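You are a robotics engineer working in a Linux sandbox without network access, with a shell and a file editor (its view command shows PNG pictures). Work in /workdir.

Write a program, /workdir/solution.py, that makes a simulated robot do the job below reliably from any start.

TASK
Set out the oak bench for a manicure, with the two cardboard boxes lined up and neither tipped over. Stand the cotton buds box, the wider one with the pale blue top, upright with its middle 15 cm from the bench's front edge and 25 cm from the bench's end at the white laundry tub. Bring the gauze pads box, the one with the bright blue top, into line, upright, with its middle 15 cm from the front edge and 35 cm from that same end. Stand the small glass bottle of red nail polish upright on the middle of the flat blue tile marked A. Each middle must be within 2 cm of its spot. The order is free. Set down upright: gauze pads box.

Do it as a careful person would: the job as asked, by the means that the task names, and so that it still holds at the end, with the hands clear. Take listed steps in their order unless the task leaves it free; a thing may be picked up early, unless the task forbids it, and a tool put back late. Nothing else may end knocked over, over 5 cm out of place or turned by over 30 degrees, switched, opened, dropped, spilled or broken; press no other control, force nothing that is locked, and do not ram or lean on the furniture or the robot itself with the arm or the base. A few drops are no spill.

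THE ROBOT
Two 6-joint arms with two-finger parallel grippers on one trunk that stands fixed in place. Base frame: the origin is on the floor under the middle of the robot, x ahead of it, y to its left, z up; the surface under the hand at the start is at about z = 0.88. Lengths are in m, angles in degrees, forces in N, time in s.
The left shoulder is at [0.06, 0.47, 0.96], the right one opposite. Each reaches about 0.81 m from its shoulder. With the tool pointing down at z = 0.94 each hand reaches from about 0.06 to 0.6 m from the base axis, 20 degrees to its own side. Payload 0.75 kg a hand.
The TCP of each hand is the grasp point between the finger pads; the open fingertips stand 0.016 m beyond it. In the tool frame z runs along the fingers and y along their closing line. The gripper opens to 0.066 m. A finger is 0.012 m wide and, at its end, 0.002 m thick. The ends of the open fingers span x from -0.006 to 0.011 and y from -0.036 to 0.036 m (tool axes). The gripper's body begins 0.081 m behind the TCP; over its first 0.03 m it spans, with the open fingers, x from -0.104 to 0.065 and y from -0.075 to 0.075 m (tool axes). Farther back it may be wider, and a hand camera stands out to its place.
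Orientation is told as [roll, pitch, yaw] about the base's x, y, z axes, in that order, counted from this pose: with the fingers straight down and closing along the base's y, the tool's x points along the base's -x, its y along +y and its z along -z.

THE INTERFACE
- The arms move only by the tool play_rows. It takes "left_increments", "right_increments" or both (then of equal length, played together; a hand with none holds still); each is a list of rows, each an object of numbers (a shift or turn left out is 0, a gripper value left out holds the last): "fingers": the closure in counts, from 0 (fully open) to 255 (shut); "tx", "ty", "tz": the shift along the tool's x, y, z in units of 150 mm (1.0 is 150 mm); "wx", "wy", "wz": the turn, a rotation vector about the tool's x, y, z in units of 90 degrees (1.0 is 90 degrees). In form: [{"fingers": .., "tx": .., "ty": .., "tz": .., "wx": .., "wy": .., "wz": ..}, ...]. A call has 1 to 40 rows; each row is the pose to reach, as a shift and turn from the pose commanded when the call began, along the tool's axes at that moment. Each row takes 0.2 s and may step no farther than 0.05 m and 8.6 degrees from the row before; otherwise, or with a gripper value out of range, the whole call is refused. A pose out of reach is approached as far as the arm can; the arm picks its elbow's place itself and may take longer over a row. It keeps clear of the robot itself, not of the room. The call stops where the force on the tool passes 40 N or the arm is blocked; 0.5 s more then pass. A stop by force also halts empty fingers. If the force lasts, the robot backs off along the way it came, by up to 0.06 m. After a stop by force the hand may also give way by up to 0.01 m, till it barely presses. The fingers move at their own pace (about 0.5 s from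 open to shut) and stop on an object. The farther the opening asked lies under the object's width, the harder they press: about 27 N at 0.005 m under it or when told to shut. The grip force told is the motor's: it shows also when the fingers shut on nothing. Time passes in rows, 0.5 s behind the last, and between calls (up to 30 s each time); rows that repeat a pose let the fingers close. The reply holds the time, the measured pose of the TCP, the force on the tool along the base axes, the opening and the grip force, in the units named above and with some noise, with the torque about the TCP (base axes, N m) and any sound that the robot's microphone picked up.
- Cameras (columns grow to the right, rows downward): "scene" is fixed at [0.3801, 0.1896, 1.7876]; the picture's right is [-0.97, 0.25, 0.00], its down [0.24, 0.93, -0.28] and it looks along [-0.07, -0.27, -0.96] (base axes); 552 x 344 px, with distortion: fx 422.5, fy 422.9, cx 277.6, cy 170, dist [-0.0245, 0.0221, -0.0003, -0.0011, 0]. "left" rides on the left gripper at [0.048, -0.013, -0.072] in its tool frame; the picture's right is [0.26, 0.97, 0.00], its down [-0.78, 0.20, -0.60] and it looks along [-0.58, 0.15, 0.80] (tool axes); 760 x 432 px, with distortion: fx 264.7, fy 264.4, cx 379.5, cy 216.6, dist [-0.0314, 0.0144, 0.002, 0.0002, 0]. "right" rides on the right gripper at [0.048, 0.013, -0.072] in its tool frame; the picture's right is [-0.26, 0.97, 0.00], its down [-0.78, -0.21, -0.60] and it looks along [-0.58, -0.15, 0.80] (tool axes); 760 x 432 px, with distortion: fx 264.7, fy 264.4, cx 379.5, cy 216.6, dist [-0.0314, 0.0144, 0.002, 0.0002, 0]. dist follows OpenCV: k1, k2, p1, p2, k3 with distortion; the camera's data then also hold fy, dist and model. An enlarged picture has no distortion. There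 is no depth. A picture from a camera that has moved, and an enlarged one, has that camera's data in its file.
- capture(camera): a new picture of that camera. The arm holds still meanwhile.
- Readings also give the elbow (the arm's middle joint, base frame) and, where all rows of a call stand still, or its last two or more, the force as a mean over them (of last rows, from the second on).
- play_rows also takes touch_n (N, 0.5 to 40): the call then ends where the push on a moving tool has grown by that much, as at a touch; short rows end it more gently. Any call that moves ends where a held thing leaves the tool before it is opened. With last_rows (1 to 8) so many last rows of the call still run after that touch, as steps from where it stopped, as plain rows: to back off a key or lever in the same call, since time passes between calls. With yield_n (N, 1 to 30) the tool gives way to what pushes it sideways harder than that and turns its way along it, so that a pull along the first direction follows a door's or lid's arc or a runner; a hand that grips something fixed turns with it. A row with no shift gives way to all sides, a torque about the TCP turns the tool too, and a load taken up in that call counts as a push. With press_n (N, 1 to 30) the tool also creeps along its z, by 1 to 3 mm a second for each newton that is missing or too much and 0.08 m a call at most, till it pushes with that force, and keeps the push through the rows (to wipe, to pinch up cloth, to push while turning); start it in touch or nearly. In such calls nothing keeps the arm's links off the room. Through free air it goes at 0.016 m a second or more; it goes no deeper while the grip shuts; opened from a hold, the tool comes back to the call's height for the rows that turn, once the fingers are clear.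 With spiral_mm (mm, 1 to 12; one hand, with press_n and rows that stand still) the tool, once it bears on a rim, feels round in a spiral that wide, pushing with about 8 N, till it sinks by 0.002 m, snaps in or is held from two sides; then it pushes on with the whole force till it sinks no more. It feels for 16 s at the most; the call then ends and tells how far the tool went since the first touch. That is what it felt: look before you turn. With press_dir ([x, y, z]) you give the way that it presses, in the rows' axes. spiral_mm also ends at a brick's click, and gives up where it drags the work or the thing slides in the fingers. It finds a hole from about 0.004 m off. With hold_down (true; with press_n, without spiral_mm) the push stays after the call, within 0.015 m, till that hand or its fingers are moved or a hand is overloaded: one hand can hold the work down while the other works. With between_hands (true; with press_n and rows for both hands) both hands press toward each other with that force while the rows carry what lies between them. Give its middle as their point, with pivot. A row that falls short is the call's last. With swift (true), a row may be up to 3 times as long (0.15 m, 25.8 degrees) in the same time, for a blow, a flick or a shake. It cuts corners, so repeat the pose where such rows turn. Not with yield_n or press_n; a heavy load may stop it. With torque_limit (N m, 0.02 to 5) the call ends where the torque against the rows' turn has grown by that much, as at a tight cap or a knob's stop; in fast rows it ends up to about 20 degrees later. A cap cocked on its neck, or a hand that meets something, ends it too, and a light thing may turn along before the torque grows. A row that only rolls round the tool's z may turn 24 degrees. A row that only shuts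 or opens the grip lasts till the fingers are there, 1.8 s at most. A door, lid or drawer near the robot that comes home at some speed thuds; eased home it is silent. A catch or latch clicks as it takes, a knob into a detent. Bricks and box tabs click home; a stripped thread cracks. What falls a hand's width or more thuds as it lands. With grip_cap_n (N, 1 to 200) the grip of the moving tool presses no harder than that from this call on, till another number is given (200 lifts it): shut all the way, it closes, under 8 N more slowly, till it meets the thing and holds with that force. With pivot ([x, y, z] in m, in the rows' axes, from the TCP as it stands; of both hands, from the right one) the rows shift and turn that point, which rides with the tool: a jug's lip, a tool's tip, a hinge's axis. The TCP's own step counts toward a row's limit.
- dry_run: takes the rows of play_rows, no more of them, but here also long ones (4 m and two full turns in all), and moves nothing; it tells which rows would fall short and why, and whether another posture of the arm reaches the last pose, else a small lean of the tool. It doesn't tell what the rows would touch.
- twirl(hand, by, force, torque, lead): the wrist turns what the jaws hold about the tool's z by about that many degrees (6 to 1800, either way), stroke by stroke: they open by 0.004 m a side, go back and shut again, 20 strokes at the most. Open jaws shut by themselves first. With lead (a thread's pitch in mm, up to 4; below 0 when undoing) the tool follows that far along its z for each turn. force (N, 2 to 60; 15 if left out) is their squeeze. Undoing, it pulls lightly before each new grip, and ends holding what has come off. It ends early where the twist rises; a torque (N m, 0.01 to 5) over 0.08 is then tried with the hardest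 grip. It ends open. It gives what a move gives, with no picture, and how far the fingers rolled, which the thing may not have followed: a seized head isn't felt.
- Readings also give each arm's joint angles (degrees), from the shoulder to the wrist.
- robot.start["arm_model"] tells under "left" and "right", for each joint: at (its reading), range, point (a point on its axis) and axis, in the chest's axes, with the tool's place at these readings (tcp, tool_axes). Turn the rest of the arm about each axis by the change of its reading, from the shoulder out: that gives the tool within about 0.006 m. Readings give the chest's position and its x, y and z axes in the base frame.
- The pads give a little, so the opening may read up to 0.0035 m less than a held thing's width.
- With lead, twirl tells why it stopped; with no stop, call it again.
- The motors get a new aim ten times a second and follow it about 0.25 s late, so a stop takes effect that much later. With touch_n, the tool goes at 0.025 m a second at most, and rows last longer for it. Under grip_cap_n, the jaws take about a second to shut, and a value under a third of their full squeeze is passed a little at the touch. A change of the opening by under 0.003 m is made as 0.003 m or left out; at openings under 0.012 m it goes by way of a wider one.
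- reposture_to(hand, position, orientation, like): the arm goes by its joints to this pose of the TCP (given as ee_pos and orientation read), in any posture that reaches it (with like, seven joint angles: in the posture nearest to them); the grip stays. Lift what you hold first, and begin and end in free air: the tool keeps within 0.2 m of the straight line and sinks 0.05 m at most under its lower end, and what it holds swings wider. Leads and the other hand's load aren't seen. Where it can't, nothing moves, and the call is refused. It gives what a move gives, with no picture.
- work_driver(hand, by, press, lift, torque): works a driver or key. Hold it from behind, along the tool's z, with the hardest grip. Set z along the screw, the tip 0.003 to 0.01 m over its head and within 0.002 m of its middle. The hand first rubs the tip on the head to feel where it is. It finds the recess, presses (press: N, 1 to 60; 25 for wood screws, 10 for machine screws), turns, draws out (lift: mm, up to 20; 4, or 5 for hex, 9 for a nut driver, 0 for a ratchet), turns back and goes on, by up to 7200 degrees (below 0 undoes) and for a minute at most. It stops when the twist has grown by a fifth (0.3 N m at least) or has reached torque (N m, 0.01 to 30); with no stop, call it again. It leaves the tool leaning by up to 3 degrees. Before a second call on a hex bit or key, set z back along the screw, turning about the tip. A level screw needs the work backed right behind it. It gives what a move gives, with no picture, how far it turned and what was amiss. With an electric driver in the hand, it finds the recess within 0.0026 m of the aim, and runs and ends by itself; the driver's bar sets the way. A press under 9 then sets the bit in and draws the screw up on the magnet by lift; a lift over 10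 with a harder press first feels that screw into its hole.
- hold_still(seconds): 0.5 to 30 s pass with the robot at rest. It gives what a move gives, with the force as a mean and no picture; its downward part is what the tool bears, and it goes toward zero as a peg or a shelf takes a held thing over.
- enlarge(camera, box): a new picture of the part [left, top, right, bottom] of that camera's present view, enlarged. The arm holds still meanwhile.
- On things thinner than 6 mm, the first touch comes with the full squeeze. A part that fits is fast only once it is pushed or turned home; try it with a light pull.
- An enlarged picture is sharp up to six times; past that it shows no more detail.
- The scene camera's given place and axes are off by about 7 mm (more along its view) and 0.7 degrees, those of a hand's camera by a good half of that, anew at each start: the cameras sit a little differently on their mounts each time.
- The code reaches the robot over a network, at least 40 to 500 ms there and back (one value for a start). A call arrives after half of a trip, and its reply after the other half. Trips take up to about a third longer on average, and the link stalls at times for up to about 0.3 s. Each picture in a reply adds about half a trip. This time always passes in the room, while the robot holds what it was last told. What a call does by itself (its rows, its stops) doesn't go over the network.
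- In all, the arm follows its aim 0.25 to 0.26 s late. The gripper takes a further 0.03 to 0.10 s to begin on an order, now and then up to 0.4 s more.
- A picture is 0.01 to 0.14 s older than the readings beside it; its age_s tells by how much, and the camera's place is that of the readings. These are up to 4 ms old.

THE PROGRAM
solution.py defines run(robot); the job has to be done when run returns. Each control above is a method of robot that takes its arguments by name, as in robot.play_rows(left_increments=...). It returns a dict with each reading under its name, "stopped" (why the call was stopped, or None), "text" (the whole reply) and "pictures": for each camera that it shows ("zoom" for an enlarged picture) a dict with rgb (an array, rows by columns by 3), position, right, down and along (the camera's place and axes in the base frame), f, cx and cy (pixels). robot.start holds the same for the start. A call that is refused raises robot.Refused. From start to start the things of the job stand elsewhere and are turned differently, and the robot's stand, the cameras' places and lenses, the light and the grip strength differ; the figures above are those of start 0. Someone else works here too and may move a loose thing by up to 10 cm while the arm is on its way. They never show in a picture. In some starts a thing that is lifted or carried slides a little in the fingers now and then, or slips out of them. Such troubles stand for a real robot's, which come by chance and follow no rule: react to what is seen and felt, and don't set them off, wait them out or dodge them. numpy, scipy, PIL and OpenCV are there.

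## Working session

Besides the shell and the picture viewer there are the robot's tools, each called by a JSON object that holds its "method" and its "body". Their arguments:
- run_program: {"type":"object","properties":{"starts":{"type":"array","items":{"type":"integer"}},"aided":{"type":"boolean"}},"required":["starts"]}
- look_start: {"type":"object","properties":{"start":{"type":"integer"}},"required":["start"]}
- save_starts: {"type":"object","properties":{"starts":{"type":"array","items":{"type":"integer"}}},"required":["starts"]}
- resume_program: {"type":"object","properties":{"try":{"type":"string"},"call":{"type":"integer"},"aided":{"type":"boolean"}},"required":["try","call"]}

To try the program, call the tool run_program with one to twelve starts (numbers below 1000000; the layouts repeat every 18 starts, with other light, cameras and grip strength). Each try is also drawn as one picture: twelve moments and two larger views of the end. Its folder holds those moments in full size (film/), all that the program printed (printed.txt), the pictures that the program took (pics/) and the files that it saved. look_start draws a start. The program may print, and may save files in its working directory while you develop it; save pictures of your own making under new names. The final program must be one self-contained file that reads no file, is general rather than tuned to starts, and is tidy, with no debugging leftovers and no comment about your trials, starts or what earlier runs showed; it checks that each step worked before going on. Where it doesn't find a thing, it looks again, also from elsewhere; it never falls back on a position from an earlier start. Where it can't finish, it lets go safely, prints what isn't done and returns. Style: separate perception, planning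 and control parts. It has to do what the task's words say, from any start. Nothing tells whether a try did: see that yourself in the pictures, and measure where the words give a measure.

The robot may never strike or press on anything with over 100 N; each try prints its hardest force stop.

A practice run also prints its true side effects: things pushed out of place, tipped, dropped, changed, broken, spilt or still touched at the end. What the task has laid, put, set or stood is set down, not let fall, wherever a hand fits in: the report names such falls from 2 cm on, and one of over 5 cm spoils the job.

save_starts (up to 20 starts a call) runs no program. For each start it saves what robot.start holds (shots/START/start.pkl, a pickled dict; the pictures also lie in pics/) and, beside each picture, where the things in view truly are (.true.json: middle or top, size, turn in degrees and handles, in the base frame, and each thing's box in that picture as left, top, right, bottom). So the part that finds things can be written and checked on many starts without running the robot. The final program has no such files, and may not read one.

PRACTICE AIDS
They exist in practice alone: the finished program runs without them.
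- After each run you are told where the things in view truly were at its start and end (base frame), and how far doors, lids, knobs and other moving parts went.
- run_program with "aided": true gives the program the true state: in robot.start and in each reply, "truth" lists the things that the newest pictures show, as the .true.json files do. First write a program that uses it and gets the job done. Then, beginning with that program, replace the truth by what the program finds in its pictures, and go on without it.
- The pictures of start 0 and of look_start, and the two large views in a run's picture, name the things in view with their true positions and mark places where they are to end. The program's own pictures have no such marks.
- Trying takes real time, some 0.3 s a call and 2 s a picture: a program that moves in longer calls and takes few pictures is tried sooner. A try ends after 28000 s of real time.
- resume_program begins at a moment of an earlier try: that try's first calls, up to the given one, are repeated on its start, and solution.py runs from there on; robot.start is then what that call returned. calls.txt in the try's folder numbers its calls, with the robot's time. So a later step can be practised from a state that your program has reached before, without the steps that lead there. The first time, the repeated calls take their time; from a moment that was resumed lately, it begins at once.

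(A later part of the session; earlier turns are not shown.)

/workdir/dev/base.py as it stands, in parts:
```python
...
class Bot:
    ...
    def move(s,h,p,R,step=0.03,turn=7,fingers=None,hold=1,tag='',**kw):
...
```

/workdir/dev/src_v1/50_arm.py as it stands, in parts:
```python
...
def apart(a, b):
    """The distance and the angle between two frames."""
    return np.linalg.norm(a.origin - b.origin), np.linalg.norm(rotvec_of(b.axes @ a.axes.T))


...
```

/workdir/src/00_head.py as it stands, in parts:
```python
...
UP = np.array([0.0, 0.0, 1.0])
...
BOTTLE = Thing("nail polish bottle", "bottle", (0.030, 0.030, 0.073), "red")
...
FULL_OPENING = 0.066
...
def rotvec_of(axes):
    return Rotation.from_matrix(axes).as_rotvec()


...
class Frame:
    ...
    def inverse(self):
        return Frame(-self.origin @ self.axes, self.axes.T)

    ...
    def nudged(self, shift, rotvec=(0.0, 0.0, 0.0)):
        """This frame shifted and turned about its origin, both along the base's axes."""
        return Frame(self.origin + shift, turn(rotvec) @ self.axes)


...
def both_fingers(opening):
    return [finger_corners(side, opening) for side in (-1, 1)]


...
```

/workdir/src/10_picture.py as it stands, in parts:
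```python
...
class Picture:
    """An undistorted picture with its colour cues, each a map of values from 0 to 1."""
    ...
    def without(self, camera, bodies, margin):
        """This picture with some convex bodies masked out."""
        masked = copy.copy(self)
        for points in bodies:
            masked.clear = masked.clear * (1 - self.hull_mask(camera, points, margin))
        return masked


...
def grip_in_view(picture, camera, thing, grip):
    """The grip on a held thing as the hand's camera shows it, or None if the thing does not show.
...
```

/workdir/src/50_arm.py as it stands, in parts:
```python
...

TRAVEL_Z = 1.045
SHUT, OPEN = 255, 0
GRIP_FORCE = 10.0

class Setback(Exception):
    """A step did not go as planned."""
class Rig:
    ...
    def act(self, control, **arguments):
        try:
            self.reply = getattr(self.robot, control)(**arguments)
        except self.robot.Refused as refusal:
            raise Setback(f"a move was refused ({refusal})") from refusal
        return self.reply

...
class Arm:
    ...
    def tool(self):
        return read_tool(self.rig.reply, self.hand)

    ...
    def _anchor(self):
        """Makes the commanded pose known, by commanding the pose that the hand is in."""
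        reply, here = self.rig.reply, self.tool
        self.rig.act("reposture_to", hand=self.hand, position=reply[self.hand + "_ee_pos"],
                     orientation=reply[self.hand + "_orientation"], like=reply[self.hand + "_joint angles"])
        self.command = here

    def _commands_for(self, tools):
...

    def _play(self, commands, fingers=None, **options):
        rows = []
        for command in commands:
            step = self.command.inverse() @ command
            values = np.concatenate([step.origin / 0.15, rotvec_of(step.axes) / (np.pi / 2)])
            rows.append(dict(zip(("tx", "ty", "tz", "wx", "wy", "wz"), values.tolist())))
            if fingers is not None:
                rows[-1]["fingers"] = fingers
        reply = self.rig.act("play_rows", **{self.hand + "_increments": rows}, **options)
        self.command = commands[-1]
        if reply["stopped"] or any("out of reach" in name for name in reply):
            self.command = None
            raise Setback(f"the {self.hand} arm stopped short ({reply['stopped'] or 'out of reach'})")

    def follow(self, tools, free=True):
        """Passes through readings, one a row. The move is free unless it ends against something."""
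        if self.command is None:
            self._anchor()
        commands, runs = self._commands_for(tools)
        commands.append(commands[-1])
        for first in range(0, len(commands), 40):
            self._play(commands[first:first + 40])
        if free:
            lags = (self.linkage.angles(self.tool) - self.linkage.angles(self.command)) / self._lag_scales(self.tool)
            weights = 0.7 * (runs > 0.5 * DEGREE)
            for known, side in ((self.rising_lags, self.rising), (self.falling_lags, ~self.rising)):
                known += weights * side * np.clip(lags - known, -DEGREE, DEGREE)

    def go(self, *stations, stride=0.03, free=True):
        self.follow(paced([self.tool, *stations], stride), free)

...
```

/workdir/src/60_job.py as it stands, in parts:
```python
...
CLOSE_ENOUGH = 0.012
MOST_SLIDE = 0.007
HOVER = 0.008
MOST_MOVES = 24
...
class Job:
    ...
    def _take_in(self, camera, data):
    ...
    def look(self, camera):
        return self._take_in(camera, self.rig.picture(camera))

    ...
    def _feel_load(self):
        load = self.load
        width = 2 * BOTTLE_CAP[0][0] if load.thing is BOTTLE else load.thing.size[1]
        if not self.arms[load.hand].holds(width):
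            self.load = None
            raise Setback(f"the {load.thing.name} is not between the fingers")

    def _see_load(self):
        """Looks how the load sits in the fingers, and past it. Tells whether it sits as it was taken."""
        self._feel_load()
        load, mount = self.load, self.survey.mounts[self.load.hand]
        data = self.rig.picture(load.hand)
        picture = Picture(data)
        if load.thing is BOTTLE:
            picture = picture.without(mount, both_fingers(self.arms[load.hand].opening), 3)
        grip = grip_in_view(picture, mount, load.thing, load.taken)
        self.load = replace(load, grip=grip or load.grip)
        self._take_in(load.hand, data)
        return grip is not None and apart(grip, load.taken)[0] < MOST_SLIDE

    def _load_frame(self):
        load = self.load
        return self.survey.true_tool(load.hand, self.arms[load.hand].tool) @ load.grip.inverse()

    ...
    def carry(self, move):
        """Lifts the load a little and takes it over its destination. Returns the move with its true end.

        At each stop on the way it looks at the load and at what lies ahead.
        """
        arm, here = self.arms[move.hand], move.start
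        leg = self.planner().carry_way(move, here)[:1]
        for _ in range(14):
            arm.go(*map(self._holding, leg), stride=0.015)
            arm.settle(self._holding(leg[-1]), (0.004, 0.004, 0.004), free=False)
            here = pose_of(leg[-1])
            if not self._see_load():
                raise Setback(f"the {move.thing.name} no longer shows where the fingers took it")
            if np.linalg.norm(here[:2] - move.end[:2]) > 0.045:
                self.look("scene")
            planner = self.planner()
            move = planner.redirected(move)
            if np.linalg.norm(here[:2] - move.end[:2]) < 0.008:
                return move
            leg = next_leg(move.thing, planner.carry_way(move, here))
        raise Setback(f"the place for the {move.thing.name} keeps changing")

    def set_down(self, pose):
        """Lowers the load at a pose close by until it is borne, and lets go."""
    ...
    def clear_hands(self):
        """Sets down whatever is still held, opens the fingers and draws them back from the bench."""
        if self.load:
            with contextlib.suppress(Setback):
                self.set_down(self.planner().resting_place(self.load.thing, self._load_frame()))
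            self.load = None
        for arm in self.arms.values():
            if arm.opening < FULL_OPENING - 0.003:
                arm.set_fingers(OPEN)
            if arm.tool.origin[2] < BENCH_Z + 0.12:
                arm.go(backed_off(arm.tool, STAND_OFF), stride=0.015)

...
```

```bash
cd /workdir && cp -r src dev/src_v3 && python - <<'EOF'
import re
p='src/50_arm.py'; s=open(p).read()
s=s.replace('''TRAVEL_Z = 1.045
''','''TRAVEL_Z = 1.045
SAG = 0.007
''')
s=s.replace('''        """Makes the commanded pose known, by commanding the pose that the hand is in."""
        reply, here = self.rig.reply, self.tool
        self.rig.act("reposture_to", hand=self.hand, position=reply[self.hand + "_ee_pos"],
                     orientation=reply[self.hand + "_orientation"], like=reply[self.hand + "_joint angles"])
        self.command = here
''','''        """Makes the commanded pose known, by commanding one that keeps the hand about where it is."""
        reply, command = self.rig.reply, self.tool.nudged(UP * SAG)
        self.rig.act("reposture_to", hand=self.hand, position=command.origin.tolist(),
                     orientation=reply[self.hand + "_orientation"], like=reply[self.hand + "_joint angles"])
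        self.command = command
''')
a=s.index('    def _play(self'); b=s.index('    def follow(')
s=s[:a]+'''    def _row_to(self, command):
        step = self.command.inverse() @ command
        values = np.concatenate([step.origin / 0.15, rotvec_of(step.axes) / (np.pi / 2)])
        return dict(zip(("tx", "ty", "tz", "wx", "wy", "wz"), values.tolist()))

    def _play(self, rows, **options):
        reply = self.rig.act("play_rows", **{self.hand + "_increments": rows}, **options)
        if reply["stopped"] or any("out of reach" in name for name in reply):
            self.command = None
            raise Setback(f"the {self.hand} arm stopped short ({reply['stopped'] or 'out of reach'})")

'''+s[b:]
s=s.replace('''            self._play(commands[first:first + 40])
''','''            batch = commands[first:first + 40]
            self._play([self._row_to(command) for command in batch])
            self.command = batch[-1]
''')
s=s.replace('''        if self.command is None:
            self._anchor()
        self._play([self.command] * 2, closure, grip_cap_n=GRIP_FORCE)''','''        self._play([{"fingers": closure}] * 2, grip_cap_n=GRIP_FORCE)''')
open(p,'w').write(s)

p='src/60_job.py'; s=open(p).read()
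a=s.index('    def _see_load(self'); b=s.index('    def _load_frame(')
s=s[:a]+'''    def _look_at_load(self):
        """Looks how the load sits in the fingers, and past it. Returns the grip seen, or None."""
        self._feel_load()
        load, mount = self.load, self.survey.mounts[self.load.hand]
        data = self.rig.picture(load.hand)
        picture = Picture(data)
        if load.thing is BOTTLE:
            picture = picture.without(mount, both_fingers(self.arms[load.hand].opening), 3)
        grip = grip_in_view(picture, mount, load.thing, load.taken)
        self.load = replace(load, grip=grip or load.grip)
        self._take_in(load.hand, data)
        return grip

    def _see_load(self):
        """Tells whether the load sits as it was taken. Any change is looked at again.

        A bottle that no longer shows in the fingers has slid down to the bench: it is no longer a load.
        """
        for _ in range(3):
            last, grip = self.load.grip, self._look_at_load()
            if grip is not None and apart(grip, last)[0] < LEAST_SLIDE:
                break
        if grip is None and self.load.thing is BOTTLE:
            self.load = None
            raise Setback(f"the {BOTTLE.name} has slid out of the grip")
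        return grip is not None and apart(grip, self.load.taken)[0] < MOST_SLIDE

'''+s[b:]
s=s.replace('''MOST_SLIDE = 0.007
''','''LEAST_SLIDE, MOST_SLIDE = 0.002, 0.007
''')
s=s.replace('''            if not self._see_load():
                raise Setback(f"the {move.thing.name} no longer shows where the fingers took it")
            if np.linalg.norm(here[:2] - move.end[:2]) > 0.045:
                self.look("scene")
''','''            if np.linalg.norm(here[:2] - move.end[:2]) > 0.045:
                self.look("scene")
            if not self._see_load():
                raise Setback(f"the {move.thing.name} no longer shows where the fingers took it")
''')
s=s.replace('''            with contextlib.suppress(Setback):
                self.set_down(''','''            with contextlib.suppress(Setback):
                self._feel_load()
                self.set_down(''')
s=s.replace('''        for arm in self.arms.values():
            if arm.opening < FULL_OPENING - 0.003:
''','''        for arm in self.arms.values():
            if arm.opening < 0.005:
                arm.go(arm.tool.nudged(UP * 0.035), stride=0.015)
            if arm.opening < FULL_OPENING - 0.003:
''')
s=s.replace('''        """Sets down whatever is still held, opens the fingers and draws them back from the bench."""''','''        """Sets down whatever is still held, opens the fingers and draws them back from the bench.

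        Fingers that have shut on nothing rise first, so as not to sweep what has slipped out of them.
        """''')
open(p,'w').write(s)
EOF
dev/build.sh && diff -r dev/src_v3 src | head -150
```

```text
diff -r dev/src_v3/50_arm.py src/50_arm.py
7a8
> SAG = 0.007
82,84c83,85
<         """Makes the commanded pose known, by commanding the pose that the hand is in."""
<         reply, here = self.rig.reply, self.tool
<         self.rig.act("reposture_to", hand=self.hand, position=reply[self.hand + "_ee_pos"],
---
>         """Makes the commanded pose known, by commanding one that keeps the hand about where it is."""
>         reply, command = self.rig.reply, self.tool.nudged(UP * SAG)
>         self.rig.act("reposture_to", hand=self.hand, position=command.origin.tolist(),
86c87
<         self.command = here
---
>         self.command = command
106,113c107,112
<     def _play(self, commands, fingers=None, **options):
<         rows = []
<         for command in commands:
<             step = self.command.inverse() @ command
<             values = np.concatenate([step.origin / 0.15, rotvec_of(step.axes) / (np.pi / 2)])
<             rows.append(dict(zip(("tx", "ty", "tz", "wx", "wy", "wz"), values.tolist())))
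<             if fingers is not None:
<                 rows[-1]["fingers"] = fingers
---
>     def _row_to(self, command):
>         step = self.command.inverse() @ command
>         values = np.concatenate([step.origin / 0.15, rotvec_of(step.axes) / (np.pi / 2)])
>         return dict(zip(("tx", "ty", "tz", "wx", "wy", "wz"), values.tolist()))
> 
>     def _play(self, rows, **options):
115d113
<         self.command = commands[-1]
127c125,127
<             self._play(commands[first:first + 40])
---
>             batch = commands[first:first + 40]
>             self._play([self._row_to(command) for command in batch])
>             self.command = batch[-1]
148,150c148
<         if self.command is None:
<             self._anchor()
<         self._play([self.command] * 2, closure, grip_cap_n=GRIP_FORCE)
---
>         self._play([{"fingers": closure}] * 2, grip_cap_n=GRIP_FORCE)
diff -r dev/src_v3/60_job.py src/60_job.py
15c15
< MOST_SLIDE = 0.007
---
> LEAST_SLIDE, MOST_SLIDE = 0.002, 0.007
156,157c156,157
<     def _see_load(self):
<         """Looks how the load sits in the fingers, and past it. Tells whether it sits as it was taken."""
---
>     def _look_at_load(self):
>         """Looks how the load sits in the fingers, and past it. Returns the grip seen, or None."""
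167c167,181
<         return grip is not None and apart(grip, load.taken)[0] < MOST_SLIDE
---
>         return grip
> 
>     def _see_load(self):
>         """Tells whether the load sits as it was taken. Any change is looked at again.
> 
>         A bottle that no longer shows in the fingers has slid down to the bench: it is no longer a load.
>         """
>         for _ in range(3):
>             last, grip = self.load.grip, self._look_at_load()
>             if grip is not None and apart(grip, last)[0] < LEAST_SLIDE:
>                 break
>         if grip is None and self.load.thing is BOTTLE:
>             self.load = None
>             raise Setback(f"the {BOTTLE.name} has slid out of the grip")
>         return grip is not None and apart(grip, self.load.taken)[0] < MOST_SLIDE
188,189d201
<             if not self._see_load():
<                 raise Setback(f"the {move.thing.name} no longer shows where the fingers took it")
191a204,205
>             if not self._see_load():
>                 raise Setback(f"the {move.thing.name} no longer shows where the fingers took it")
220c234,237
<         """Sets down whatever is still held, opens the fingers and draws them back from the bench."""
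---
>         """Sets down whatever is still held, opens the fingers and draws them back from the bench.
> 
>         Fingers that have shut on nothing rise first, so as not to sweep what has slipped out of them.
>         """
222a240
>                 self._feel_load()
225a244,245
>             if arm.opening < 0.005:
>                 arm.go(arm.tool.nudged(UP * 0.035), stride=0.015)
```

{"method": "run_program", "body": {"starts": [85,79,52,50,11,78,61,54,43,49,76,2]}}

```text
start 85: the program ran to its end; ended at 136 s after 93 calls; force stops 0; side effects: none; picture: runs/017_start85/film.png
truly, at the start (base frame, m): cotton buds box middle [0.417, 0.029, 0.92], turned -90.0 degrees; oak bench top [0.55, 0.45, 0.88], turned -90.0 degrees; gauze pads box middle [0.357, 0.171, 0.922], turned -90.0 degrees; nail polish bottle middle [0.51, -0.169, 0.915], turned -90.0 degrees; bath letter tile middle [0.558, -0.037, 0.887], turned 26.0 degrees; lid middle [0.51, -0.169, 0.937], turned -90.0 degrees; baby bib middle [0.572, 0.123, 0.881], its own corners [[0.48, 0.028, 0.881], [0.647, 0.017, 0.881], [0.66, 0.213, 0.881], [0.493, 0.224, 0.881]], 100% lying open; washing sponge middle [0.565, 0.28, 0.897]; ultraviolet sanitiser start button middle [0.704, 0.148, 1.073], slid to -0.0 (shut 0.0, open 0.002); tablet tin lid middle [0.575, 0.38, 0.919], turned to -0.0 degrees (shut 0.0, open 125.0); ultraviolet sanitiser door middle [0.699, 0.208, 0.97], turned to 0.0 degrees (shut 0.0, open 110.0); tablet tin middle [0.575, 0.38, 0.897], turned -94.0 degrees; kettle switch middle [0.683, -0.327, 0.918], turned to 0.0 degrees (shut 0.0, open 14.0); label printer print button middle [0.732, -0.093, 0.936], slid to -0.0 (shut 0.0, open 0.002); label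 printer power button middle [0.732, -0.027, 0.936], slid to -0.0 (shut 0.0, open 0.002)
truly, at the end (base frame, m): cotton buds box middle [0.363, -0.217, 0.92], turned -90.0 degrees; oak bench top [0.55, 0.45, 0.88], turned -90.0 degrees; gauze pads box middle [0.362, -0.11, 0.922], turned -91.0 degrees; nail polish bottle middle [0.557, -0.038, 0.929], turned -84.0 degrees; bath letter tile middle [0.558, -0.036, 0.887], turned 26.0 degrees; bottle teat middle [0.52, 0.58, 0.898], turned -90.0 degrees; lid middle [0.577, 0.67, 1.008], turned -30.0 degrees; teething ring middle [0.565, 0.495, 0.887], turned -90.0 degrees; tablet tin lid middle [0.575, 0.38, 0.919], turned to -0.0 degrees (shut 0.0, open 125.0); tablet tin middle [0.575, 0.38, 0.897], turned -94.0 degrees; baby bottle middle [0.577, 0.67, 0.938], turned -30.0 degrees; baby dummy middle [0.595, 0.59, 0.898], turned -60.0 degrees; washing sponge middle [0.565, 0.28, 0.897]
truly, parts that move: ultraviolet sanitiser start button slides from 0 (shut) to 2 (open) mm: -0 at the start, -0 to -0 on the way, -0 at the end; tablet tin lid turns from 0 (shut) to 125 (open) degrees: -0 at the start, -0 to -0 on the way, -0 at the end; ultraviolet sanitiser door turns from 0 (shut) to 110 (open) degrees: 0 at the start, 0 to 0 on the way, 0 at the end; kettle switch turns from 0 (shut) to 14 (open) degrees: 0 at the start, 0 to 0 on the way, 0 at the end; label printer print button slides from 0 (shut) to 2 (open) mm: -0 at the start, -0 to -0 on the way, -0 at the end; label printer power button slides from 0 (shut) to 2 (open) mm: -0 at the start, -0 to -0 on the way, -0 at the end; label tape cover turns from 0 (shut) to 105 (open) degrees: -0 at the start, -0 to -0 on the way, -0 at the end; kettle lid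 turns from 0 (shut) to 82 (open) degrees: -0 at the start, -0 to -0 on the way, -0 at the end

start 79: the program ran to its end; ended at 142 s after 91 calls; force stops 0; side effects: none; picture: runs/017_start79/film.png
truly, at the start (base frame, m): cotton buds box middle [0.394, 0.091, 0.92], turned -90.0 degrees; gauze pads box middle [0.384, 0.231, 0.922], turned -90.0 degrees; nail polish bottle middle [0.494, -0.1, 0.915], turned -90.0 degrees; bath letter tile middle [0.493, -0.016, 0.887], turned -43.0 degrees; lid middle [0.494, -0.1, 0.937], turned -90.0 degrees; baby bib middle [0.572, 0.173, 0.881], its own corners [[0.48, 0.078, 0.881], [0.647, 0.067, 0.881], [0.661, 0.263, 0.881], [0.493, 0.274, 0.881]], 100% lying open; washing sponge middle [0.565, 0.33, 0.897]; ultraviolet sanitiser start button middle [0.704, 0.198, 1.073], slid to -0.0 (shut 0.0, open 0.002); ultraviolet sanitiser door middle [0.699, 0.258, 0.97], turned to 0.0 degrees (shut 0.0, open 110.0); tablet tin lid middle [0.575, 0.43, 0.919], turned to -0.0 degrees (shut 0.0, open 125.0); tablet tin middle [0.575, 0.43, 0.897], turned -94.0 degrees; label printer power button middle [0.732, 0.023, 0.936], slid to -0.0 (shut 0.0, open 0.002); label printer print button middle [0.732, -0.043, 0.936], slid to -0.0 (shut 0.0, open 0.002)
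truly, at the end (base frame, m): cotton buds box middle [0.354, -0.172, 0.92], turned -89.0 degrees; gauze pads box middle [0.36, -0.058, 0.922], turned -90.0 degrees; nail polish bottle middle [0.495, -0.017, 0.929], turned -84.0 degrees; bath letter tile middle [0.493, -0.016, 0.887], turned -43.0 degrees; washing sponge middle [0.565, 0.33, 0.897]
truly, parts that move: ultraviolet sanitiser start button slides from 0 (shut) to 2 (open) mm: -0 at the start, -0 to -0 on the way, -0 at the end; ultraviolet sanitiser door turns from 0 (shut) to 110 (open) degrees: 0 at the start, 0 to 0 on the way, 0 at the end; tablet tin lid turns from 0 (shut) to 125 (open) degrees: -0 at the start, -0 to -0 on the way, -0 at the end; label printer power button slides from 0 (shut) to 2 (open) mm: -0 at the start, -0 to -0 on the way, -0 at the end; label printer print button slides from 0 (shut) to 2 (open) mm: -0 at the start, -0 to -0 on the way, -0 at the end; kettle switch turns from 0 (shut) to 14 (open) degrees: 0 at the start, 0 to 0 on the way, 0 at the end; kettle lid turns from 0 (shut) to 82 (open) degrees: -0 at the start, -0 to -0 on the way, -0 at the end; label tape cover turns from 0 (shut) to 105 (open) degrees: -0 at the start, -0 to -0 on the way, -0 at the end

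start 52: the program ran to its end; ended at 917 s after 453 calls; force stops 0; side effects: nail polish bottle tipped; picture: runs/017_start52/film.png
truly, at the start (base frame, m): cotton buds box middle [0.454, 0.177, 0.92], turned -90.0 degrees; oak bench top [0.6, 0.6, 0.88], turned -90.0 degrees; gauze pads box middle [0.433, 0.316, 0.922], turned -90.0 degrees; nail polish bottle middle [0.548, 0.0, 0.915], turned -90.0 degrees; bath letter tile middle [0.639, 0.123, 0.887], turned 158.0 degrees; baby bib middle [0.622, 0.273, 0.881], its own corners [[0.53, 0.178, 0.881], [0.697, 0.167, 0.881], [0.71, 0.363, 0.881], [0.543, 0.374, 0.881]], 100% lying open; washing sponge middle [0.615, 0.43, 0.897]; lid middle [0.548, 0.0, 0.937], turned -90.0 degrees; tablet tin lid middle [0.625, 0.53, 0.919], turned to -0.0 degrees (shut 0.0, open 125.0); tablet tin middle [0.625, 0.53, 0.897], turned -94.0 degrees; ultraviolet sanitiser door middle [0.749, 0.358, 0.97], turned to 0.0 degrees (shut 0.0, open 110.0); teething ring middle [0.615, 0.645, 0.887], turned -90.0 degrees; label printer power button middle [0.782, 0.123, 0.936], slid to -0.0 (shut 0.0, open 0.002)
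truly, at the end (base frame, m): cotton buds box middle [0.411, -0.073, 0.92], turned -90.0 degrees; oak bench top [0.6, 0.6, 0.88], turned -90.0 degrees; gauze pads box middle [0.435, 0.197, 0.922], turned -90.0 degrees; nail polish bottle middle [0.559, 0.094, 0.894], turned -133.0 degrees; bath letter tile middle [0.639, 0.123, 0.887], turned 158.0 degrees; tablet tin lid middle [0.625, 0.53, 0.919], turned to -0.0 degrees (shut 0.0, open 125.0); washing sponge middle [0.615, 0.43, 0.897]; tablet tin middle [0.625, 0.53, 0.897], turned -94.0 degrees; teething ring middle [0.615, 0.645, 0.887], turned -90.0 degrees; bottle teat middle [0.57, 0.73, 0.898], turned -90.0 degrees
truly, parts that move: tablet tin lid turns from 0 (shut) to 125 (open) degrees: -0 at the start, -0 to -0 on the way, -0 at the end; ultraviolet sanitiser door turns from 0 (shut) to 110 (open) degrees: 0 at the start, 0 to 0 on the way, 0 at the end; label printer power button slides from 0 (shut) to 2 (open) mm: -0 at the start, -0 to -0 on the way, -0 at the end; label printer print button slides from 0 (shut) to 2 (open) mm: -0 at the start, -0 to -0 on the way, -0 at the end; kettle switch turns from 0 (shut) to 14 (open) degrees: 0 at the start, 0 to 0 on the way, 0 at the end; label tape cover turns from 0 (shut) to 105 (open) degrees: -0 at the start, -0 to -0 on the way, -0 at the end; kettle lid turns from 0 (shut) to 82 (open) degrees: -0 at the start, -0 to -0 on the way, -0 at the end; ultraviolet sanitiser start button slides from 0 (shut) to 2 (open) mm: -0 at the start, -0 to -0 on the way, -0 at the end
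Setback: the nail polish bottle no longer shows where the fingers took it.
Setback: the left arm stopped short (stopped in row 5 (left hand): the held thing left the tool; the commanded pose is now the measured one).
Setback: the nail polish bottle does not show in front of the hand.
Setback: the nail polish bottle does not show in front of the hand.
Setback: the nail polish bottle does not show in front of the hand.
Setback: the nail polish bottle does not show in front of the hand.
Setback: the nail polish bottle does not show in front of the hand.
Setback: the nail polish bottle does not show in front of the hand.
Setback: the nail polish bottle does not show in front of the hand.
Setback: the nail polish bottle does not show in front of the hand.
Setback: the nail polish bottle does not show in front of the hand.
Setback: the nail polish bottle does not show in front of the hand.
Setback: the nail polish bottle does not show in front of the hand.
Setback: the nail polish bottle does not show in front of the hand.
Setback: the nail polish bottle does not show in front of the hand.
Setback: the gauze pads box no longer shows where the fingers took it.
Setback: the nail polish bottle does not show in front of the hand.
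Setback: the nail polish bottle does not show in front of the hand.
Setback: the nail polish bottle does not show in front of the hand.
Setback: the nail polish bottle does not show in front of the hand.
Setback: the nail polish bottle does not show in front of the hand.
Setback: the nail polish bottle does not show in front of the hand.
Setback: the nail polish bottle does not show in front of the hand.
Not done: the nail polish bottle is not on its spot.
Not done: the gauze pads box is not on its spot.

start 50: the program ran to its end; ended at 213 s after 146 calls; force stops 0; side effects: none; picture: runs/017_start50/film.png
truly, at the start (base frame, m): cotton buds box middle [0.408, 0.029, 0.92], turned -90.0 degrees; gauze pads box middle [0.351, 0.098, 0.922], turned -90.0 degrees; nail polish bottle middle [0.526, -0.15, 0.915], turned -90.0 degrees; bath letter tile middle [0.557, -0.053, 0.887], turned -148.0 degrees; lid middle [0.577, 0.67, 1.008], turned -30.0 degrees; lid middle [0.565, 0.75, 1.008], turned -50.0 degrees; bottle teat middle [0.52, 0.58, 0.898], turned -90.0 degrees; baby bottle middle [0.577, 0.67, 0.938], turned -30.0 degrees; baby bottle middle [0.565, 0.75, 0.938], turned -50.0 degrees; lid middle [0.526, -0.15, 0.937], turned -90.0 degrees; baby dummy middle [0.595, 0.59, 0.898], turned -60.0 degrees; baby bottle middle [0.577, 0.84, 0.938], turned -70.0 degrees; baby muslin middle [0.361, 0.949, 0.881], its own corners [[0.195, 1.096, 0.88], [0.214, 0.794, 0.883], [0.517, 0.807, 0.881], [0.499, 1.109, 0.882]], 100% lying open; baby bottle middle [0.565, 0.92, 0.938], turned -90.0 degrees; tablet tin lid middle [0.575, 0.38, 0.919], turned to -0.0 degrees (shut 0.0, open 125.0); tablet tin middle [0.575, 0.38, 0.897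], turned -94.0 degrees
truly, at the end (base frame, m): cotton buds box middle [0.358, -0.21, 0.92], turned -91.0 degrees; gauze pads box middle [0.362, -0.104, 0.922], turned -91.0 degrees; nail polish bottle middle [0.561, -0.048, 0.929], turned -88.0 degrees; bath letter tile middle [0.557, -0.053, 0.887], turned -148.0 degrees; washing sponge middle [0.565, 0.28, 0.897]
truly, parts that move: tablet tin lid turns from 0 (shut) to 125 (open) degrees: -0 at the start, -0 to -0 on the way, -0 at the end; kettle switch turns from 0 (shut) to 14 (open) degrees: 0 at the start, 0 to 0 on the way, 0 at the end; label printer print button slides from 0 (shut) to 2 (open) mm: -0 at the start, -0 to -0 on the way, -0 at the end; label printer power button slides from 0 (shut) to 2 (open) mm: -0 at the start, -0 to -0 on the way, -0 at the end; kettle lid turns from 0 (shut) to 82 (open) degrees: -0 at the start, -0 to -0 on the way, -0 at the end; label tape cover turns from 0 (shut) to 105 (open) degrees: -0 at the start, -0 to -0 on the way, -0 at the end; ultraviolet sanitiser start button slides from 0 (shut) to 2 (open) mm: -0 at the start, -0 to -0 on the way, -0 at the end; ultraviolet sanitiser door turns from 0 (shut) to 110 (open) degrees: 0 at the start, 0 to 0 on the way, 0 at the end
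Setback: the nail polish bottle no longer shows where the fingers took it.
Setback: the cotton buds box no longer shows where the fingers took it.
Setback: the cotton buds box no longer shows where the fingers took it.
Setback: the gauze pads box no longer shows where the fingers took it.

start 11: the program ran to its end; ended at 257 s after 149 calls; force stops 0; side effects: none; picture: runs/017_start11/film.png
truly, at the start (base frame, m): cotton buds box middle [0.448, 0.115, 0.92], turned -90.0 degrees; gauze pads box middle [0.439, 0.238, 0.922], turned -90.0 degrees; nail polish bottle middle [0.55, -0.1, 0.915], turned -90.0 degrees; bath letter tile middle [0.625, 0.024, 0.887], turned -52.0 degrees; lid middle [0.55, -0.1, 0.937], turned -90.0 degrees; baby bib middle [0.622, 0.173, 0.881], its own corners [[0.53, 0.078, 0.881], [0.697, 0.067, 0.881], [0.711, 0.263, 0.881], [0.543, 0.274, 0.881]], 100% lying open; washing sponge middle [0.615, 0.33, 0.897]; tablet tin lid middle [0.625, 0.43, 0.919], turned to -0.0 degrees (shut 0.0, open 125.0); tablet tin middle [0.625, 0.43, 0.897], turned -94.0 degrees; ultraviolet sanitiser start button middle [0.754, 0.198, 1.073], slid to -0.0 (shut 0.0, open 0.002)
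truly, at the end (base frame, m): cotton buds box middle [0.411, -0.162, 0.92], turned -90.0 degrees; gauze pads box middle [0.409, -0.057, 0.922], turned -92.0 degrees; nail polish bottle middle [0.63, 0.027, 0.929], turned -86.0 degrees; bath letter tile middle [0.625, 0.024, 0.887], turned -52.0 degrees; washing sponge middle [0.615, 0.33, 0.897]
truly, parts that move: tablet tin lid turns from 0 (shut) to 125 (open) degrees: -0 at the start, -0 to -0 on the way, -0 at the end; ultraviolet sanitiser start button slides from 0 (shut) to 2 (open) mm: -0 at the start, -0 to -0 on the way, -0 at the end; kettle switch turns from 0 (shut) to 14 (open) degrees: 0 at the start, 0 to 0 on the way, 0 at the end; label printer print button slides from 0 (shut) to 2 (open) mm: -0 at the start, -0 to -0 on the way, -0 at the end; label printer power button slides from 0 (shut) to 2 (open) mm: -0 at the start, -0 to -0 on the way, -0 at the end; kettle lid turns from 0 (shut) to 82 (open) degrees: -0 at the start, -0 to -0 on the way, -0 at the end; label tape cover turns from 0 (shut) to 105 (open) degrees: -0 at the start, -0 to -0 on the way, -0 at the end; ultraviolet sanitiser door turns from 0 (shut) to 110 (open) degrees: 0 at the start, 0 to 0 on the way, 0 at the end
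Setback: the gauze pads box no longer shows where the fingers took it.

start 78: the program ran to its end; ended at 274 s after 147 calls; force stops 0; side effects: none; picture: runs/017_start78/film.png
truly, at the start (base frame, m): cotton buds box middle [0.409, 0.066, 0.92], turned -90.0 degrees; gauze pads box middle [0.355, 0.098, 0.922], turned -90.0 degrees; nail polish bottle middle [0.51, -0.17, 0.915], turned -90.0 degrees; bath letter tile middle [0.46, -0.073, 0.887], turned 135.0 degrees; lid middle [0.577, 0.67, 1.008], turned -30.0 degrees; lid middle [0.565, 0.75, 1.008], turned -50.0 degrees; bottle teat middle [0.52, 0.58, 0.898], turned -90.0 degrees; baby bottle middle [0.577, 0.67, 0.938], turned -30.0 degrees; baby bottle middle [0.565, 0.75, 0.938], turned -50.0 degrees; baby dummy middle [0.595, 0.59, 0.898], turned -60.0 degrees; baby bottle middle [0.577, 0.84, 0.938], turned -70.0 degrees; lid middle [0.51, -0.17, 0.937], turned -90.0 degrees; baby muslin middle [0.361, 0.949, 0.881], its own corners [[0.195, 1.096, 0.88], [0.214, 0.794, 0.883], [0.517, 0.807, 0.881], [0.499, 1.109, 0.882]], 100% lying open; baby bottle middle [0.565, 0.92, 0.938], turned -90.0 degrees; tablet tin lid middle [0.575, 0.38, 0.919], turned to -0.0 degrees (shut 0.0, open 125.0); tablet tin middle [0.575, 0.38, 0.897], turned -94.0 degrees
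truly, at the end (base frame, m): cotton buds box middle [0.363, -0.209, 0.92], turned -90.0 degrees; gauze pads box middle [0.363, -0.103, 0.922], turned -91.0 degrees; nail polish bottle middle [0.458, -0.072, 0.929], turned -77.0 degrees; bath letter tile middle [0.46, -0.073, 0.887], turned 135.0 degrees; washing sponge middle [0.565, 0.28, 0.897]; lid middle [0.458, -0.072, 0.951], turned -77.0 degrees
truly, parts that move: tablet tin lid turns from 0 (shut) to 125 (open) degrees: -0 at the start, -0 to -0 on the way, -0 at the end; kettle switch turns from 0 (shut) to 14 (open) degrees: 0 at the start, 0 to 0 on the way, 0 at the end; label printer print button slides from 0 (shut) to 2 (open) mm: -0 at the start, -0 to -0 on the way, -0 at the end; label printer power button slides from 0 (shut) to 2 (open) mm: -0 at the start, -0 to -0 on the way, -0 at the end; kettle lid turns from 0 (shut) to 82 (open) degrees: -0 at the start, -0 to -0 on the way, -0 at the end; label tape cover turns from 0 (shut) to 105 (open) degrees: -0 at the start, -0 to -0 on the way, -0 at the end; ultraviolet sanitiser start button slides from 0 (shut) to 2 (open) mm: -0 at the start, -0 to -0 on the way, -0 at the end; ultraviolet sanitiser door turns from 0 (shut) to 110 (open) degrees: 0 at the start, 0 to 0 on the way, 0 at the end
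Setback: the cotton buds box is no longer where it was.
Setback: the cotton buds box no longer shows where the fingers took it.
Setback: the cotton buds box no longer shows where the fingers took it.

start 61: the program ran to its end; ended at 164 s after 101 calls; force stops 0; side effects: none; picture: runs/017_start61/film.png
truly, at the start (base frame, m): cotton buds box middle [0.394, 0.091, 0.92], turned -90.0 degrees; gauze pads box middle [0.384, 0.231, 0.922], turned -90.0 degrees; nail polish bottle middle [0.494, -0.1, 0.915], turned -90.0 degrees; bath letter tile middle [0.493, -0.016, 0.887], turned -43.0 degrees; lid middle [0.494, -0.1, 0.937], turned -90.0 degrees; baby bib middle [0.572, 0.173, 0.881], its own corners [[0.48, 0.078, 0.881], [0.647, 0.067, 0.881], [0.66, 0.263, 0.881], [0.493, 0.274, 0.881]], 100% lying open; washing sponge middle [0.565, 0.33, 0.897]; ultraviolet sanitiser door middle [0.699, 0.258, 0.97], turned to 0.0 degrees (shut 0.0, open 110.0); tablet tin lid middle [0.575, 0.43, 0.919], turned to -0.0 degrees (shut 0.0, open 125.0); kettle switch middle [0.683, -0.277, 0.918], turned to 0.0 degrees (shut 0.0, open 14.0); tablet tin middle [0.575, 0.43, 0.897], turned -94.0 degrees; label printer power button middle [0.732, 0.023, 0.936], slid to -0.0 (shut 0.0, open 0.002); label printer print button middle [0.732, -0.043, 0.936], slid to -0.0 (shut 0.0, open 0.002)
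truly, at the end (base frame, m): cotton buds box middle [0.36, -0.169, 0.92], turned -88.0 degrees; gauze pads box middle [0.36, -0.058, 0.922], turned -91.0 degrees; nail polish bottle middle [0.493, -0.016, 0.929], turned -84.0 degrees; bath letter tile middle [0.493, -0.015, 0.887], turned -43.0 degrees
truly, parts that move: ultraviolet sanitiser door turns from 0 (shut) to 110 (open) degrees: 0 at the start, 0 to 0 on the way, 0 at the end; tablet tin lid turns from 0 (shut) to 125 (open) degrees: -0 at the start, -0 to -0 on the way, -0 at the end; kettle switch turns from 0 (shut) to 14 (open) degrees: 0 at the start, 0 to 0 on the way, 0 at the end; label printer power button slides from 0 (shut) to 2 (open) mm: -0 at the start, -0 to -0 on the way, -0 at the end; label printer print button slides from 0 (shut) to 2 (open) mm: -0 at the start, -0 to -0 on the way, -0 at the end; label tape cover turns from 0 (shut) to 105 (open) degrees: -0 at the start, -0 to -0 on the way, -0 at the end; kettle lid turns from 0 (shut) to 82 (open) degrees: -0 at the start, -0 to -0 on the way, -0 at the end; ultraviolet sanitiser start button slides from 0 (shut) to 2 (open) mm: -0 at the start, -0 to -0 on the way, -0 at the end
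Setback: the cotton buds box no longer shows where the fingers took it.

start 54: the program ran to its end; ended at 151 s after 103 calls; force stops 0; side effects: none; picture: runs/017_start54/film.png
truly, at the start (base frame, m): cotton buds box middle [0.393, 0.038, 0.92], turned -90.0 degrees; gauze pads box middle [0.358, 0.174, 0.922], turned -90.0 degrees; nail polish bottle middle [0.491, -0.15, 0.915], turned -90.0 degrees; bath letter tile middle [0.581, -0.069, 0.887], turned 3.0 degrees; lid middle [0.565, 0.75, 1.008], turned -50.0 degrees; lid middle [0.577, 0.67, 1.008], turned -30.0 degrees; baby bottle middle [0.565, 0.75, 0.938], turned -50.0 degrees; baby bottle middle [0.577, 0.67, 0.938], turned -30.0 degrees; lid middle [0.491, -0.15, 0.937], turned -90.0 degrees; baby bottle middle [0.577, 0.84, 0.938], turned -70.0 degrees; baby dummy middle [0.595, 0.59, 0.898], turned -60.0 degrees; baby muslin middle [0.361, 0.949, 0.881], its own corners [[0.195, 1.096, 0.88], [0.214, 0.794, 0.883], [0.517, 0.807, 0.881], [0.499, 1.109, 0.882]], 100% lying open; baby bottle middle [0.565, 0.92, 0.938], turned -90.0 degrees; formula water tank middle [0.795, 0.673, 0.987], turned -90.0 degrees; measuring jug middle [0.562, 1.06, 0.935], turned 110.0 degrees
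truly, at the end (base frame, m): cotton buds box middle [0.358, -0.215, 0.92], turned -89.0 degrees; gauze pads box middle [0.363, -0.108, 0.922], turned -89.0 degrees; nail polish bottle middle [0.58, -0.071, 0.929], turned -104.0 degrees; bath letter tile middle [0.581, -0.069, 0.887], turned 3.0 degrees
truly, parts that move: kettle switch turns from 0 (shut) to 14 (open) degrees: 0 at the start, 0 to 0 on the way, 0 at the end; label printer print button slides from 0 (shut) to 2 (open) mm: -0 at the start, -0 to -0 on the way, -0 at the end; label printer power button slides from 0 (shut) to 2 (open) mm: -0 at the start, -0 to -0 on the way, -0 at the end; kettle lid turns from 0 (shut) to 82 (open) degrees: -0 at the start, -0 to -0 on the way, -0 at the end; label tape cover turns from 0 (shut) to 105 (open) degrees: -0 at the start, -0 to -0 on the way, -0 at the end; ultraviolet sanitiser door turns from 0 (shut) to 110 (open) degrees: 0 at the start, 0 to 0 on the way, 0 at the end; tablet tin lid turns from 0 (shut) to 125 (open) degrees: -0 at the start, -0 to -0 on the way, -0 at the end; ultraviolet sanitiser start button slides from 0 (shut) to 2 (open) mm: -0 at the start, -0 to -0 on the way, -0 at the end
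Setback: the gauze pads box no longer shows where the fingers took it.

start 43: the program ran to its end; ended at 210 s after 105 calls; force stops 0; side effects: none; picture: runs/017_start43/film.png
truly, at the start (base frame, m): cotton buds box middle [0.394, 0.091, 0.92], turned -90.0 degrees; oak bench top [0.55, 0.5, 0.88], turned -90.0 degrees; gauze pads box middle [0.384, 0.231, 0.922], turned -90.0 degrees; nail polish bottle middle [0.494, -0.1, 0.915], turned -90.0 degrees; bath letter tile middle [0.493, -0.016, 0.887], turned -43.0 degrees; lid middle [0.494, -0.1, 0.937], turned -90.0 degrees; baby bib middle [0.572, 0.173, 0.881], its own corners [[0.48, 0.078, 0.881], [0.647, 0.067, 0.881], [0.66, 0.263, 0.881], [0.493, 0.274, 0.881]], 100% lying open; washing sponge middle [0.565, 0.33, 0.897]; ultraviolet sanitiser start button middle [0.704, 0.198, 1.073], slid to -0.0 (shut 0.0, open 0.002); ultraviolet sanitiser door middle [0.699, 0.258, 0.97], turned to 0.0 degrees (shut 0.0, open 110.0); tablet tin lid middle [0.575, 0.43, 0.919], turned to -0.0 degrees (shut 0.0, open 125.0); tablet tin middle [0.575, 0.43, 0.897], turned -94.0 degrees; kettle switch middle [0.683, -0.277, 0.918], turned to 0.0 degrees (shut 0.0, open 14.0); label printer print button middle [0.732, -0.043, 0.936], slid to -0.0 (shut 0.0, open 0.002); label printer power button middle [0.732, 0.023, 0.936], slid to -0.0 (shut 0.0, open 0.002)
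truly, at the end (base frame, m): cotton buds box middle [0.358, -0.168, 0.92], turned -88.0 degrees; oak bench top [0.55, 0.5, 0.88], turned -90.0 degrees; gauze pads box middle [0.36, -0.058, 0.922], turned -90.0 degrees; nail polish bottle middle [0.495, -0.017, 0.929], turned -84.0 degrees; bath letter tile middle [0.493, -0.016, 0.887], turned -43.0 degrees; bottle teat middle [0.52, 0.63, 0.898], turned -90.0 degrees; tablet tin lid middle [0.575, 0.43, 0.919], turned to -0.0 degrees (shut 0.0, open 125.0); teething ring middle [0.565, 0.545, 0.887], turned -90.0 degrees; tablet tin middle [0.575, 0.43, 0.897], turned -94.0 degrees; lid middle [0.577, 0.72, 1.008], turned -30.0 degrees; washing sponge middle [0.565, 0.33, 0.897]; baby dummy middle [0.595, 0.64, 0.898], turned -60.0 degrees; baby bottle middle [0.577, 0.72, 0.938], turned -30.0 degrees; baby bottle middle [0.565, 0.8, 0.938], turned -50.0 degrees
truly, parts that move: ultraviolet sanitiser start button slides from 0 (shut) to 2 (open) mm: -0 at the start, -0 to -0 on the way, -0 at the end; ultraviolet sanitiser door turns from 0 (shut) to 110 (open) degrees: 0 at the start, 0 to 0 on the way, 0 at the end; tablet tin lid turns from 0 (shut) to 125 (open) degrees: -0 at the start, -0 to -0 on the way, -0 at the end; kettle switch turns from 0 (shut) to 14 (open) degrees: 0 at the start, 0 to 0 on the way, 0 at the end; label printer print button slides from 0 (shut) to 2 (open) mm: -0 at the start, -0 to -0 on the way, -0 at the end; label printer power button slides from 0 (shut) to 2 (open) mm: -0 at the start, -0 to -0 on the way, -0 at the end; label tape cover turns from 0 (shut) to 105 (open) degrees: -0 at the start, -0 to -0 on the way, -0 at the end; kettle lid turns from 0 (shut) to 82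 (open) degrees: -0 at the start, -0 to -0 on the way, -0 at the end
Setback: the gauze pads box no longer shows where the fingers took it.

start 49: the program ran to its end; ended at 151 s after 96 calls; force stops 0; side effects: none; picture: runs/017_start49/film.png
truly, at the start (base frame, m): cotton buds box middle [0.417, 0.029, 0.92], turned -90.0 degrees; gauze pads box middle [0.357, 0.171, 0.922], turned -90.0 degrees; nail polish bottle middle [0.51, -0.169, 0.915], turned -90.0 degrees; bath letter tile middle [0.558, -0.037, 0.887], turned 26.0 degrees; lid middle [0.51, -0.169, 0.937], turned -90.0 degrees; baby bib middle [0.572, 0.123, 0.881], its own corners [[0.48, 0.028, 0.881], [0.647, 0.017, 0.881], [0.66, 0.213, 0.881], [0.493, 0.224, 0.881]], 100% lying open; washing sponge middle [0.565, 0.28, 0.897]; tablet tin lid middle [0.575, 0.38, 0.919], turned to -0.0 degrees (shut 0.0, open 125.0); ultraviolet sanitiser door middle [0.699, 0.208, 0.97], turned to 0.0 degrees (shut 0.0, open 110.0); tablet tin middle [0.575, 0.38, 0.897], turned -94.0 degrees; kettle switch middle [0.683, -0.327, 0.918], turned to 0.0 degrees (shut 0.0, open 14.0); label printer power button middle [0.732, -0.027, 0.936], slid to -0.0 (shut 0.0, open 0.002); label printer print button middle [0.732, -0.093, 0.936], slid to -0.0 (shut 0.0, open 0.002)
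truly, at the end (base frame, m): cotton buds box middle [0.361, -0.22, 0.92], turned -89.0 degrees; gauze pads box middle [0.362, -0.114, 0.922], turned -91.0 degrees; nail polish bottle middle [0.561, -0.039, 0.929], turned -97.0 degrees; bath letter tile middle [0.558, -0.037, 0.887], turned 26.0 degrees; tablet tin lid middle [0.575, 0.38, 0.919], turned to -0.0 degrees (shut 0.0, open 125.0); tablet tin middle [0.575, 0.38, 0.897], turned -94.0 degrees; washing sponge middle [0.565, 0.28, 0.897]
truly, parts that move: tablet tin lid turns from 0 (shut) to 125 (open) degrees: -0 at the start, -0 to -0 on the way, -0 at the end; ultraviolet sanitiser door turns from 0 (shut) to 110 (open) degrees: 0 at the start, 0 to 0 on the way, 0 at the end; kettle switch turns from 0 (shut) to 14 (open) degrees: 0 at the start, 0 to 0 on the way, 0 at the end; label printer power button slides from 0 (shut) to 2 (open) mm: -0 at the start, -0 to -0 on the way, -0 at the end; label printer print button slides from 0 (shut) to 2 (open) mm: -0 at the start, -0 to -0 on the way, -0 at the end; kettle lid turns from 0 (shut) to 82 (open) degrees: -0 at the start, -0 to -0 on the way, -0 at the end; label tape cover turns from 0 (shut) to 105 (open) degrees: -0 at the start, -0 to -0 on the way, -0 at the end; ultraviolet sanitiser start button slides from 0 (shut) to 2 (open) mm: -0 at the start, -0 to -0 on the way, -0 at the end
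Setback: the cotton buds box is no longer where it was.

start 76: the program ran to its end; ended at 149 s after 87 calls; force stops 0; side effects: none; picture: runs/017_start76/film.png
truly, at the start (base frame, m): cotton buds box middle [0.41, 0.045, 0.92], turned -90.0 degrees; oak bench top [0.55, 0.45, 0.88], turned -90.0 degrees; gauze pads box middle [0.39, 0.184, 0.922], turned -90.0 degrees; nail polish bottle middle [0.529, -0.15, 0.915], turned -90.0 degrees; bath letter tile middle [0.607, -0.041, 0.887], turned 160.0 degrees; lid middle [0.529, -0.15, 0.937], turned -90.0 degrees; baby bib middle [0.572, 0.123, 0.881], its own corners [[0.48, 0.028, 0.881], [0.647, 0.017, 0.881], [0.66, 0.213, 0.881], [0.493, 0.224, 0.881]], 100% lying open; washing sponge middle [0.565, 0.28, 0.897]; kettle switch middle [0.683, -0.327, 0.918], turned to 0.0 degrees (shut 0.0, open 14.0); tablet tin lid middle [0.575, 0.38, 0.919], turned to -0.0 degrees (shut 0.0, open 125.0); ultraviolet sanitiser door middle [0.699, 0.208, 0.97], turned to 0.0 degrees (shut 0.0, open 110.0); tablet tin middle [0.575, 0.38, 0.897], turned -94.0 degrees; label printer print button middle [0.732, -0.093, 0.936], slid to -0.0 (shut 0.0, open 0.002); kettle lid middle [0.781, -0.275, 1.095], turned to -0.0 degrees (shut 0.0, open 82.0); label printer power button middle [0.732, -0.027, 0.936], slid to -0.0 (shut 0.0, open 0.002); kettle middle [0.78, -0.303, 0.994], turned -90.0 degrees
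truly, at the end (base frame, m): cotton buds box middle [0.36, -0.221, 0.92], turned -90.0 degrees; gauze pads box middle [0.359, -0.116, 0.922], turned -90.0 degrees; nail polish bottle middle [0.607, -0.044, 0.929], turned -47.0 degrees; bath letter tile middle [0.608, -0.04, 0.887], turned 160.0 degrees; tablet tin lid middle [0.575, 0.38, 0.919], turned to -0.0 degrees (shut 0.0, open 125.0); tablet tin middle [0.575, 0.38, 0.897], turned -94.0 degrees; washing sponge middle [0.565, 0.28, 0.897]
truly, parts that move: kettle switch turns from 0 (shut) to 14 (open) degrees: 0 at the start, 0 to 0 on the way, 0 at the end; tablet tin lid turns from 0 (shut) to 125 (open) degrees: -0 at the start, -0 to -0 on the way, -0 at the end; ultraviolet sanitiser door turns from 0 (shut) to 110 (open) degrees: 0 at the start, 0 to 0 on the way, 0 at the end; label printer print button slides from 0 (shut) to 2 (open) mm: -0 at the start, -0 to -0 on the way, -0 at the end; kettle lid turns from 0 (shut) to 82 (open) degrees: -0 at the start, -0 to -0 on the way, -0 at the end; label printer power button slides from 0 (shut) to 2 (open) mm: -0 at the start, -0 to -0 on the way, -0 at the end; label tape cover turns from 0 (shut) to 105 (open) degrees: -0 at the start, -0 to -0 on the way, -0 at the end; ultraviolet sanitiser start button slides from 0 (shut) to 2 (open) mm: -0 at the start, -0 to -0 on the way, -0 at the end

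start 2: the program ran to its end; ended at 195 s after 116 calls; force stops 0; side effects: none; picture: runs/017_start2/film.png
truly, at the start (base frame, m): cotton buds box middle [0.41, -0.022, 0.92], turned -90.0 degrees; oak bench top [0.55, 0.4, 0.88], turned -90.0 degrees; gauze pads box middle [0.352, 0.06, 0.922], turned -90.0 degrees; nail polish bottle middle [0.51, -0.222, 0.915], turned -90.0 degrees; bath letter tile middle [0.528, -0.11, 0.887], turned -36.0 degrees; lid middle [0.51, -0.222, 0.937], turned -90.0 degrees; kettle switch middle [0.683, -0.377, 0.918], turned to 0.0 degrees (shut 0.0, open 14.0); baby bib middle [0.572, 0.073, 0.881], its own corners [[0.48, -0.022, 0.881], [0.647, -0.033, 0.881], [0.66, 0.163, 0.881], [0.493, 0.174, 0.881]], 100% lying open; label printer print button middle [0.732, -0.143, 0.936], slid to -0.0 (shut 0.0, open 0.002); kettle lid middle [0.781, -0.325, 1.095], turned to -0.0 degrees (shut 0.0, open 82.0); kettle middle [0.78, -0.353, 0.994], turned -90.0 degrees; washing sponge middle [0.565, 0.23, 0.897]; label printer power button middle [0.732, -0.077, 0.936], slid to -0.0 (shut 0.0, open 0.002); kettle base middle [0.78, -0.322, 0.891], turned -90.0 degrees; label printer middle [0.738, -0.11, 0.911], turned -90.0 degrees; ultraviolet sanitiser start button middle [0.704, 0.098, 1.073], slid to -0.0 (shut 0.0, open 0.002)
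truly, at the end (base frame, m): cotton buds box middle [0.363, -0.263, 0.92], turned -89.0 degrees; oak bench top [0.55, 0.4, 0.88], turned -90.0 degrees; gauze pads box middle [0.364, -0.155, 0.922], turned -89.0 degrees; nail polish bottle middle [0.527, -0.11, 0.929], turned -80.0 degrees; bath letter tile middle [0.528, -0.11, 0.887], turned -36.0 degrees; teething ring middle [0.565, 0.445, 0.887], turned -90.0 degrees; tablet tin lid middle [0.575, 0.33, 0.919], turned to -0.0 degrees (shut 0.0, open 125.0); tablet tin middle [0.575, 0.33, 0.897], turned -94.0 degrees; lid middle [0.527, -0.11, 0.951], turned -80.0 degrees; washing sponge middle [0.565, 0.23, 0.897]
truly, parts that move: kettle switch turns from 0 (shut) to 14 (open) degrees: 0 at the start, 0 to 0 on the way, 0 at the end; label printer print button slides from 0 (shut) to 2 (open) mm: -0 at the start, -0 to -0 on the way, -0 at the end; kettle lid turns from 0 (shut) to 82 (open) degrees: -0 at the start, -0 to -0 on the way, -0 at the end; label printer power button slides from 0 (shut) to 2 (open) mm: -0 at the start, -0 to -0 on the way, -0 at the end; ultraviolet sanitiser start button slides from 0 (shut) to 2 (open) mm: -0 at the start, -0 to -0 on the way, -0 at the end; tablet tin lid turns from 0 (shut) to 125 (open) degrees: -0 at the start, -0 to -0 on the way, -0 at the end; label tape cover turns from 0 (shut) to 105 (open) degrees: -0 at the start, -0 to -0 on the way, -0 at the end; ultraviolet sanitiser door turns from 0 (shut) to 110 (open) degrees: 0 at the start, 0 to 0 on the way, 0 at the end
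Setback: the cotton buds box is no longer where it was.
```

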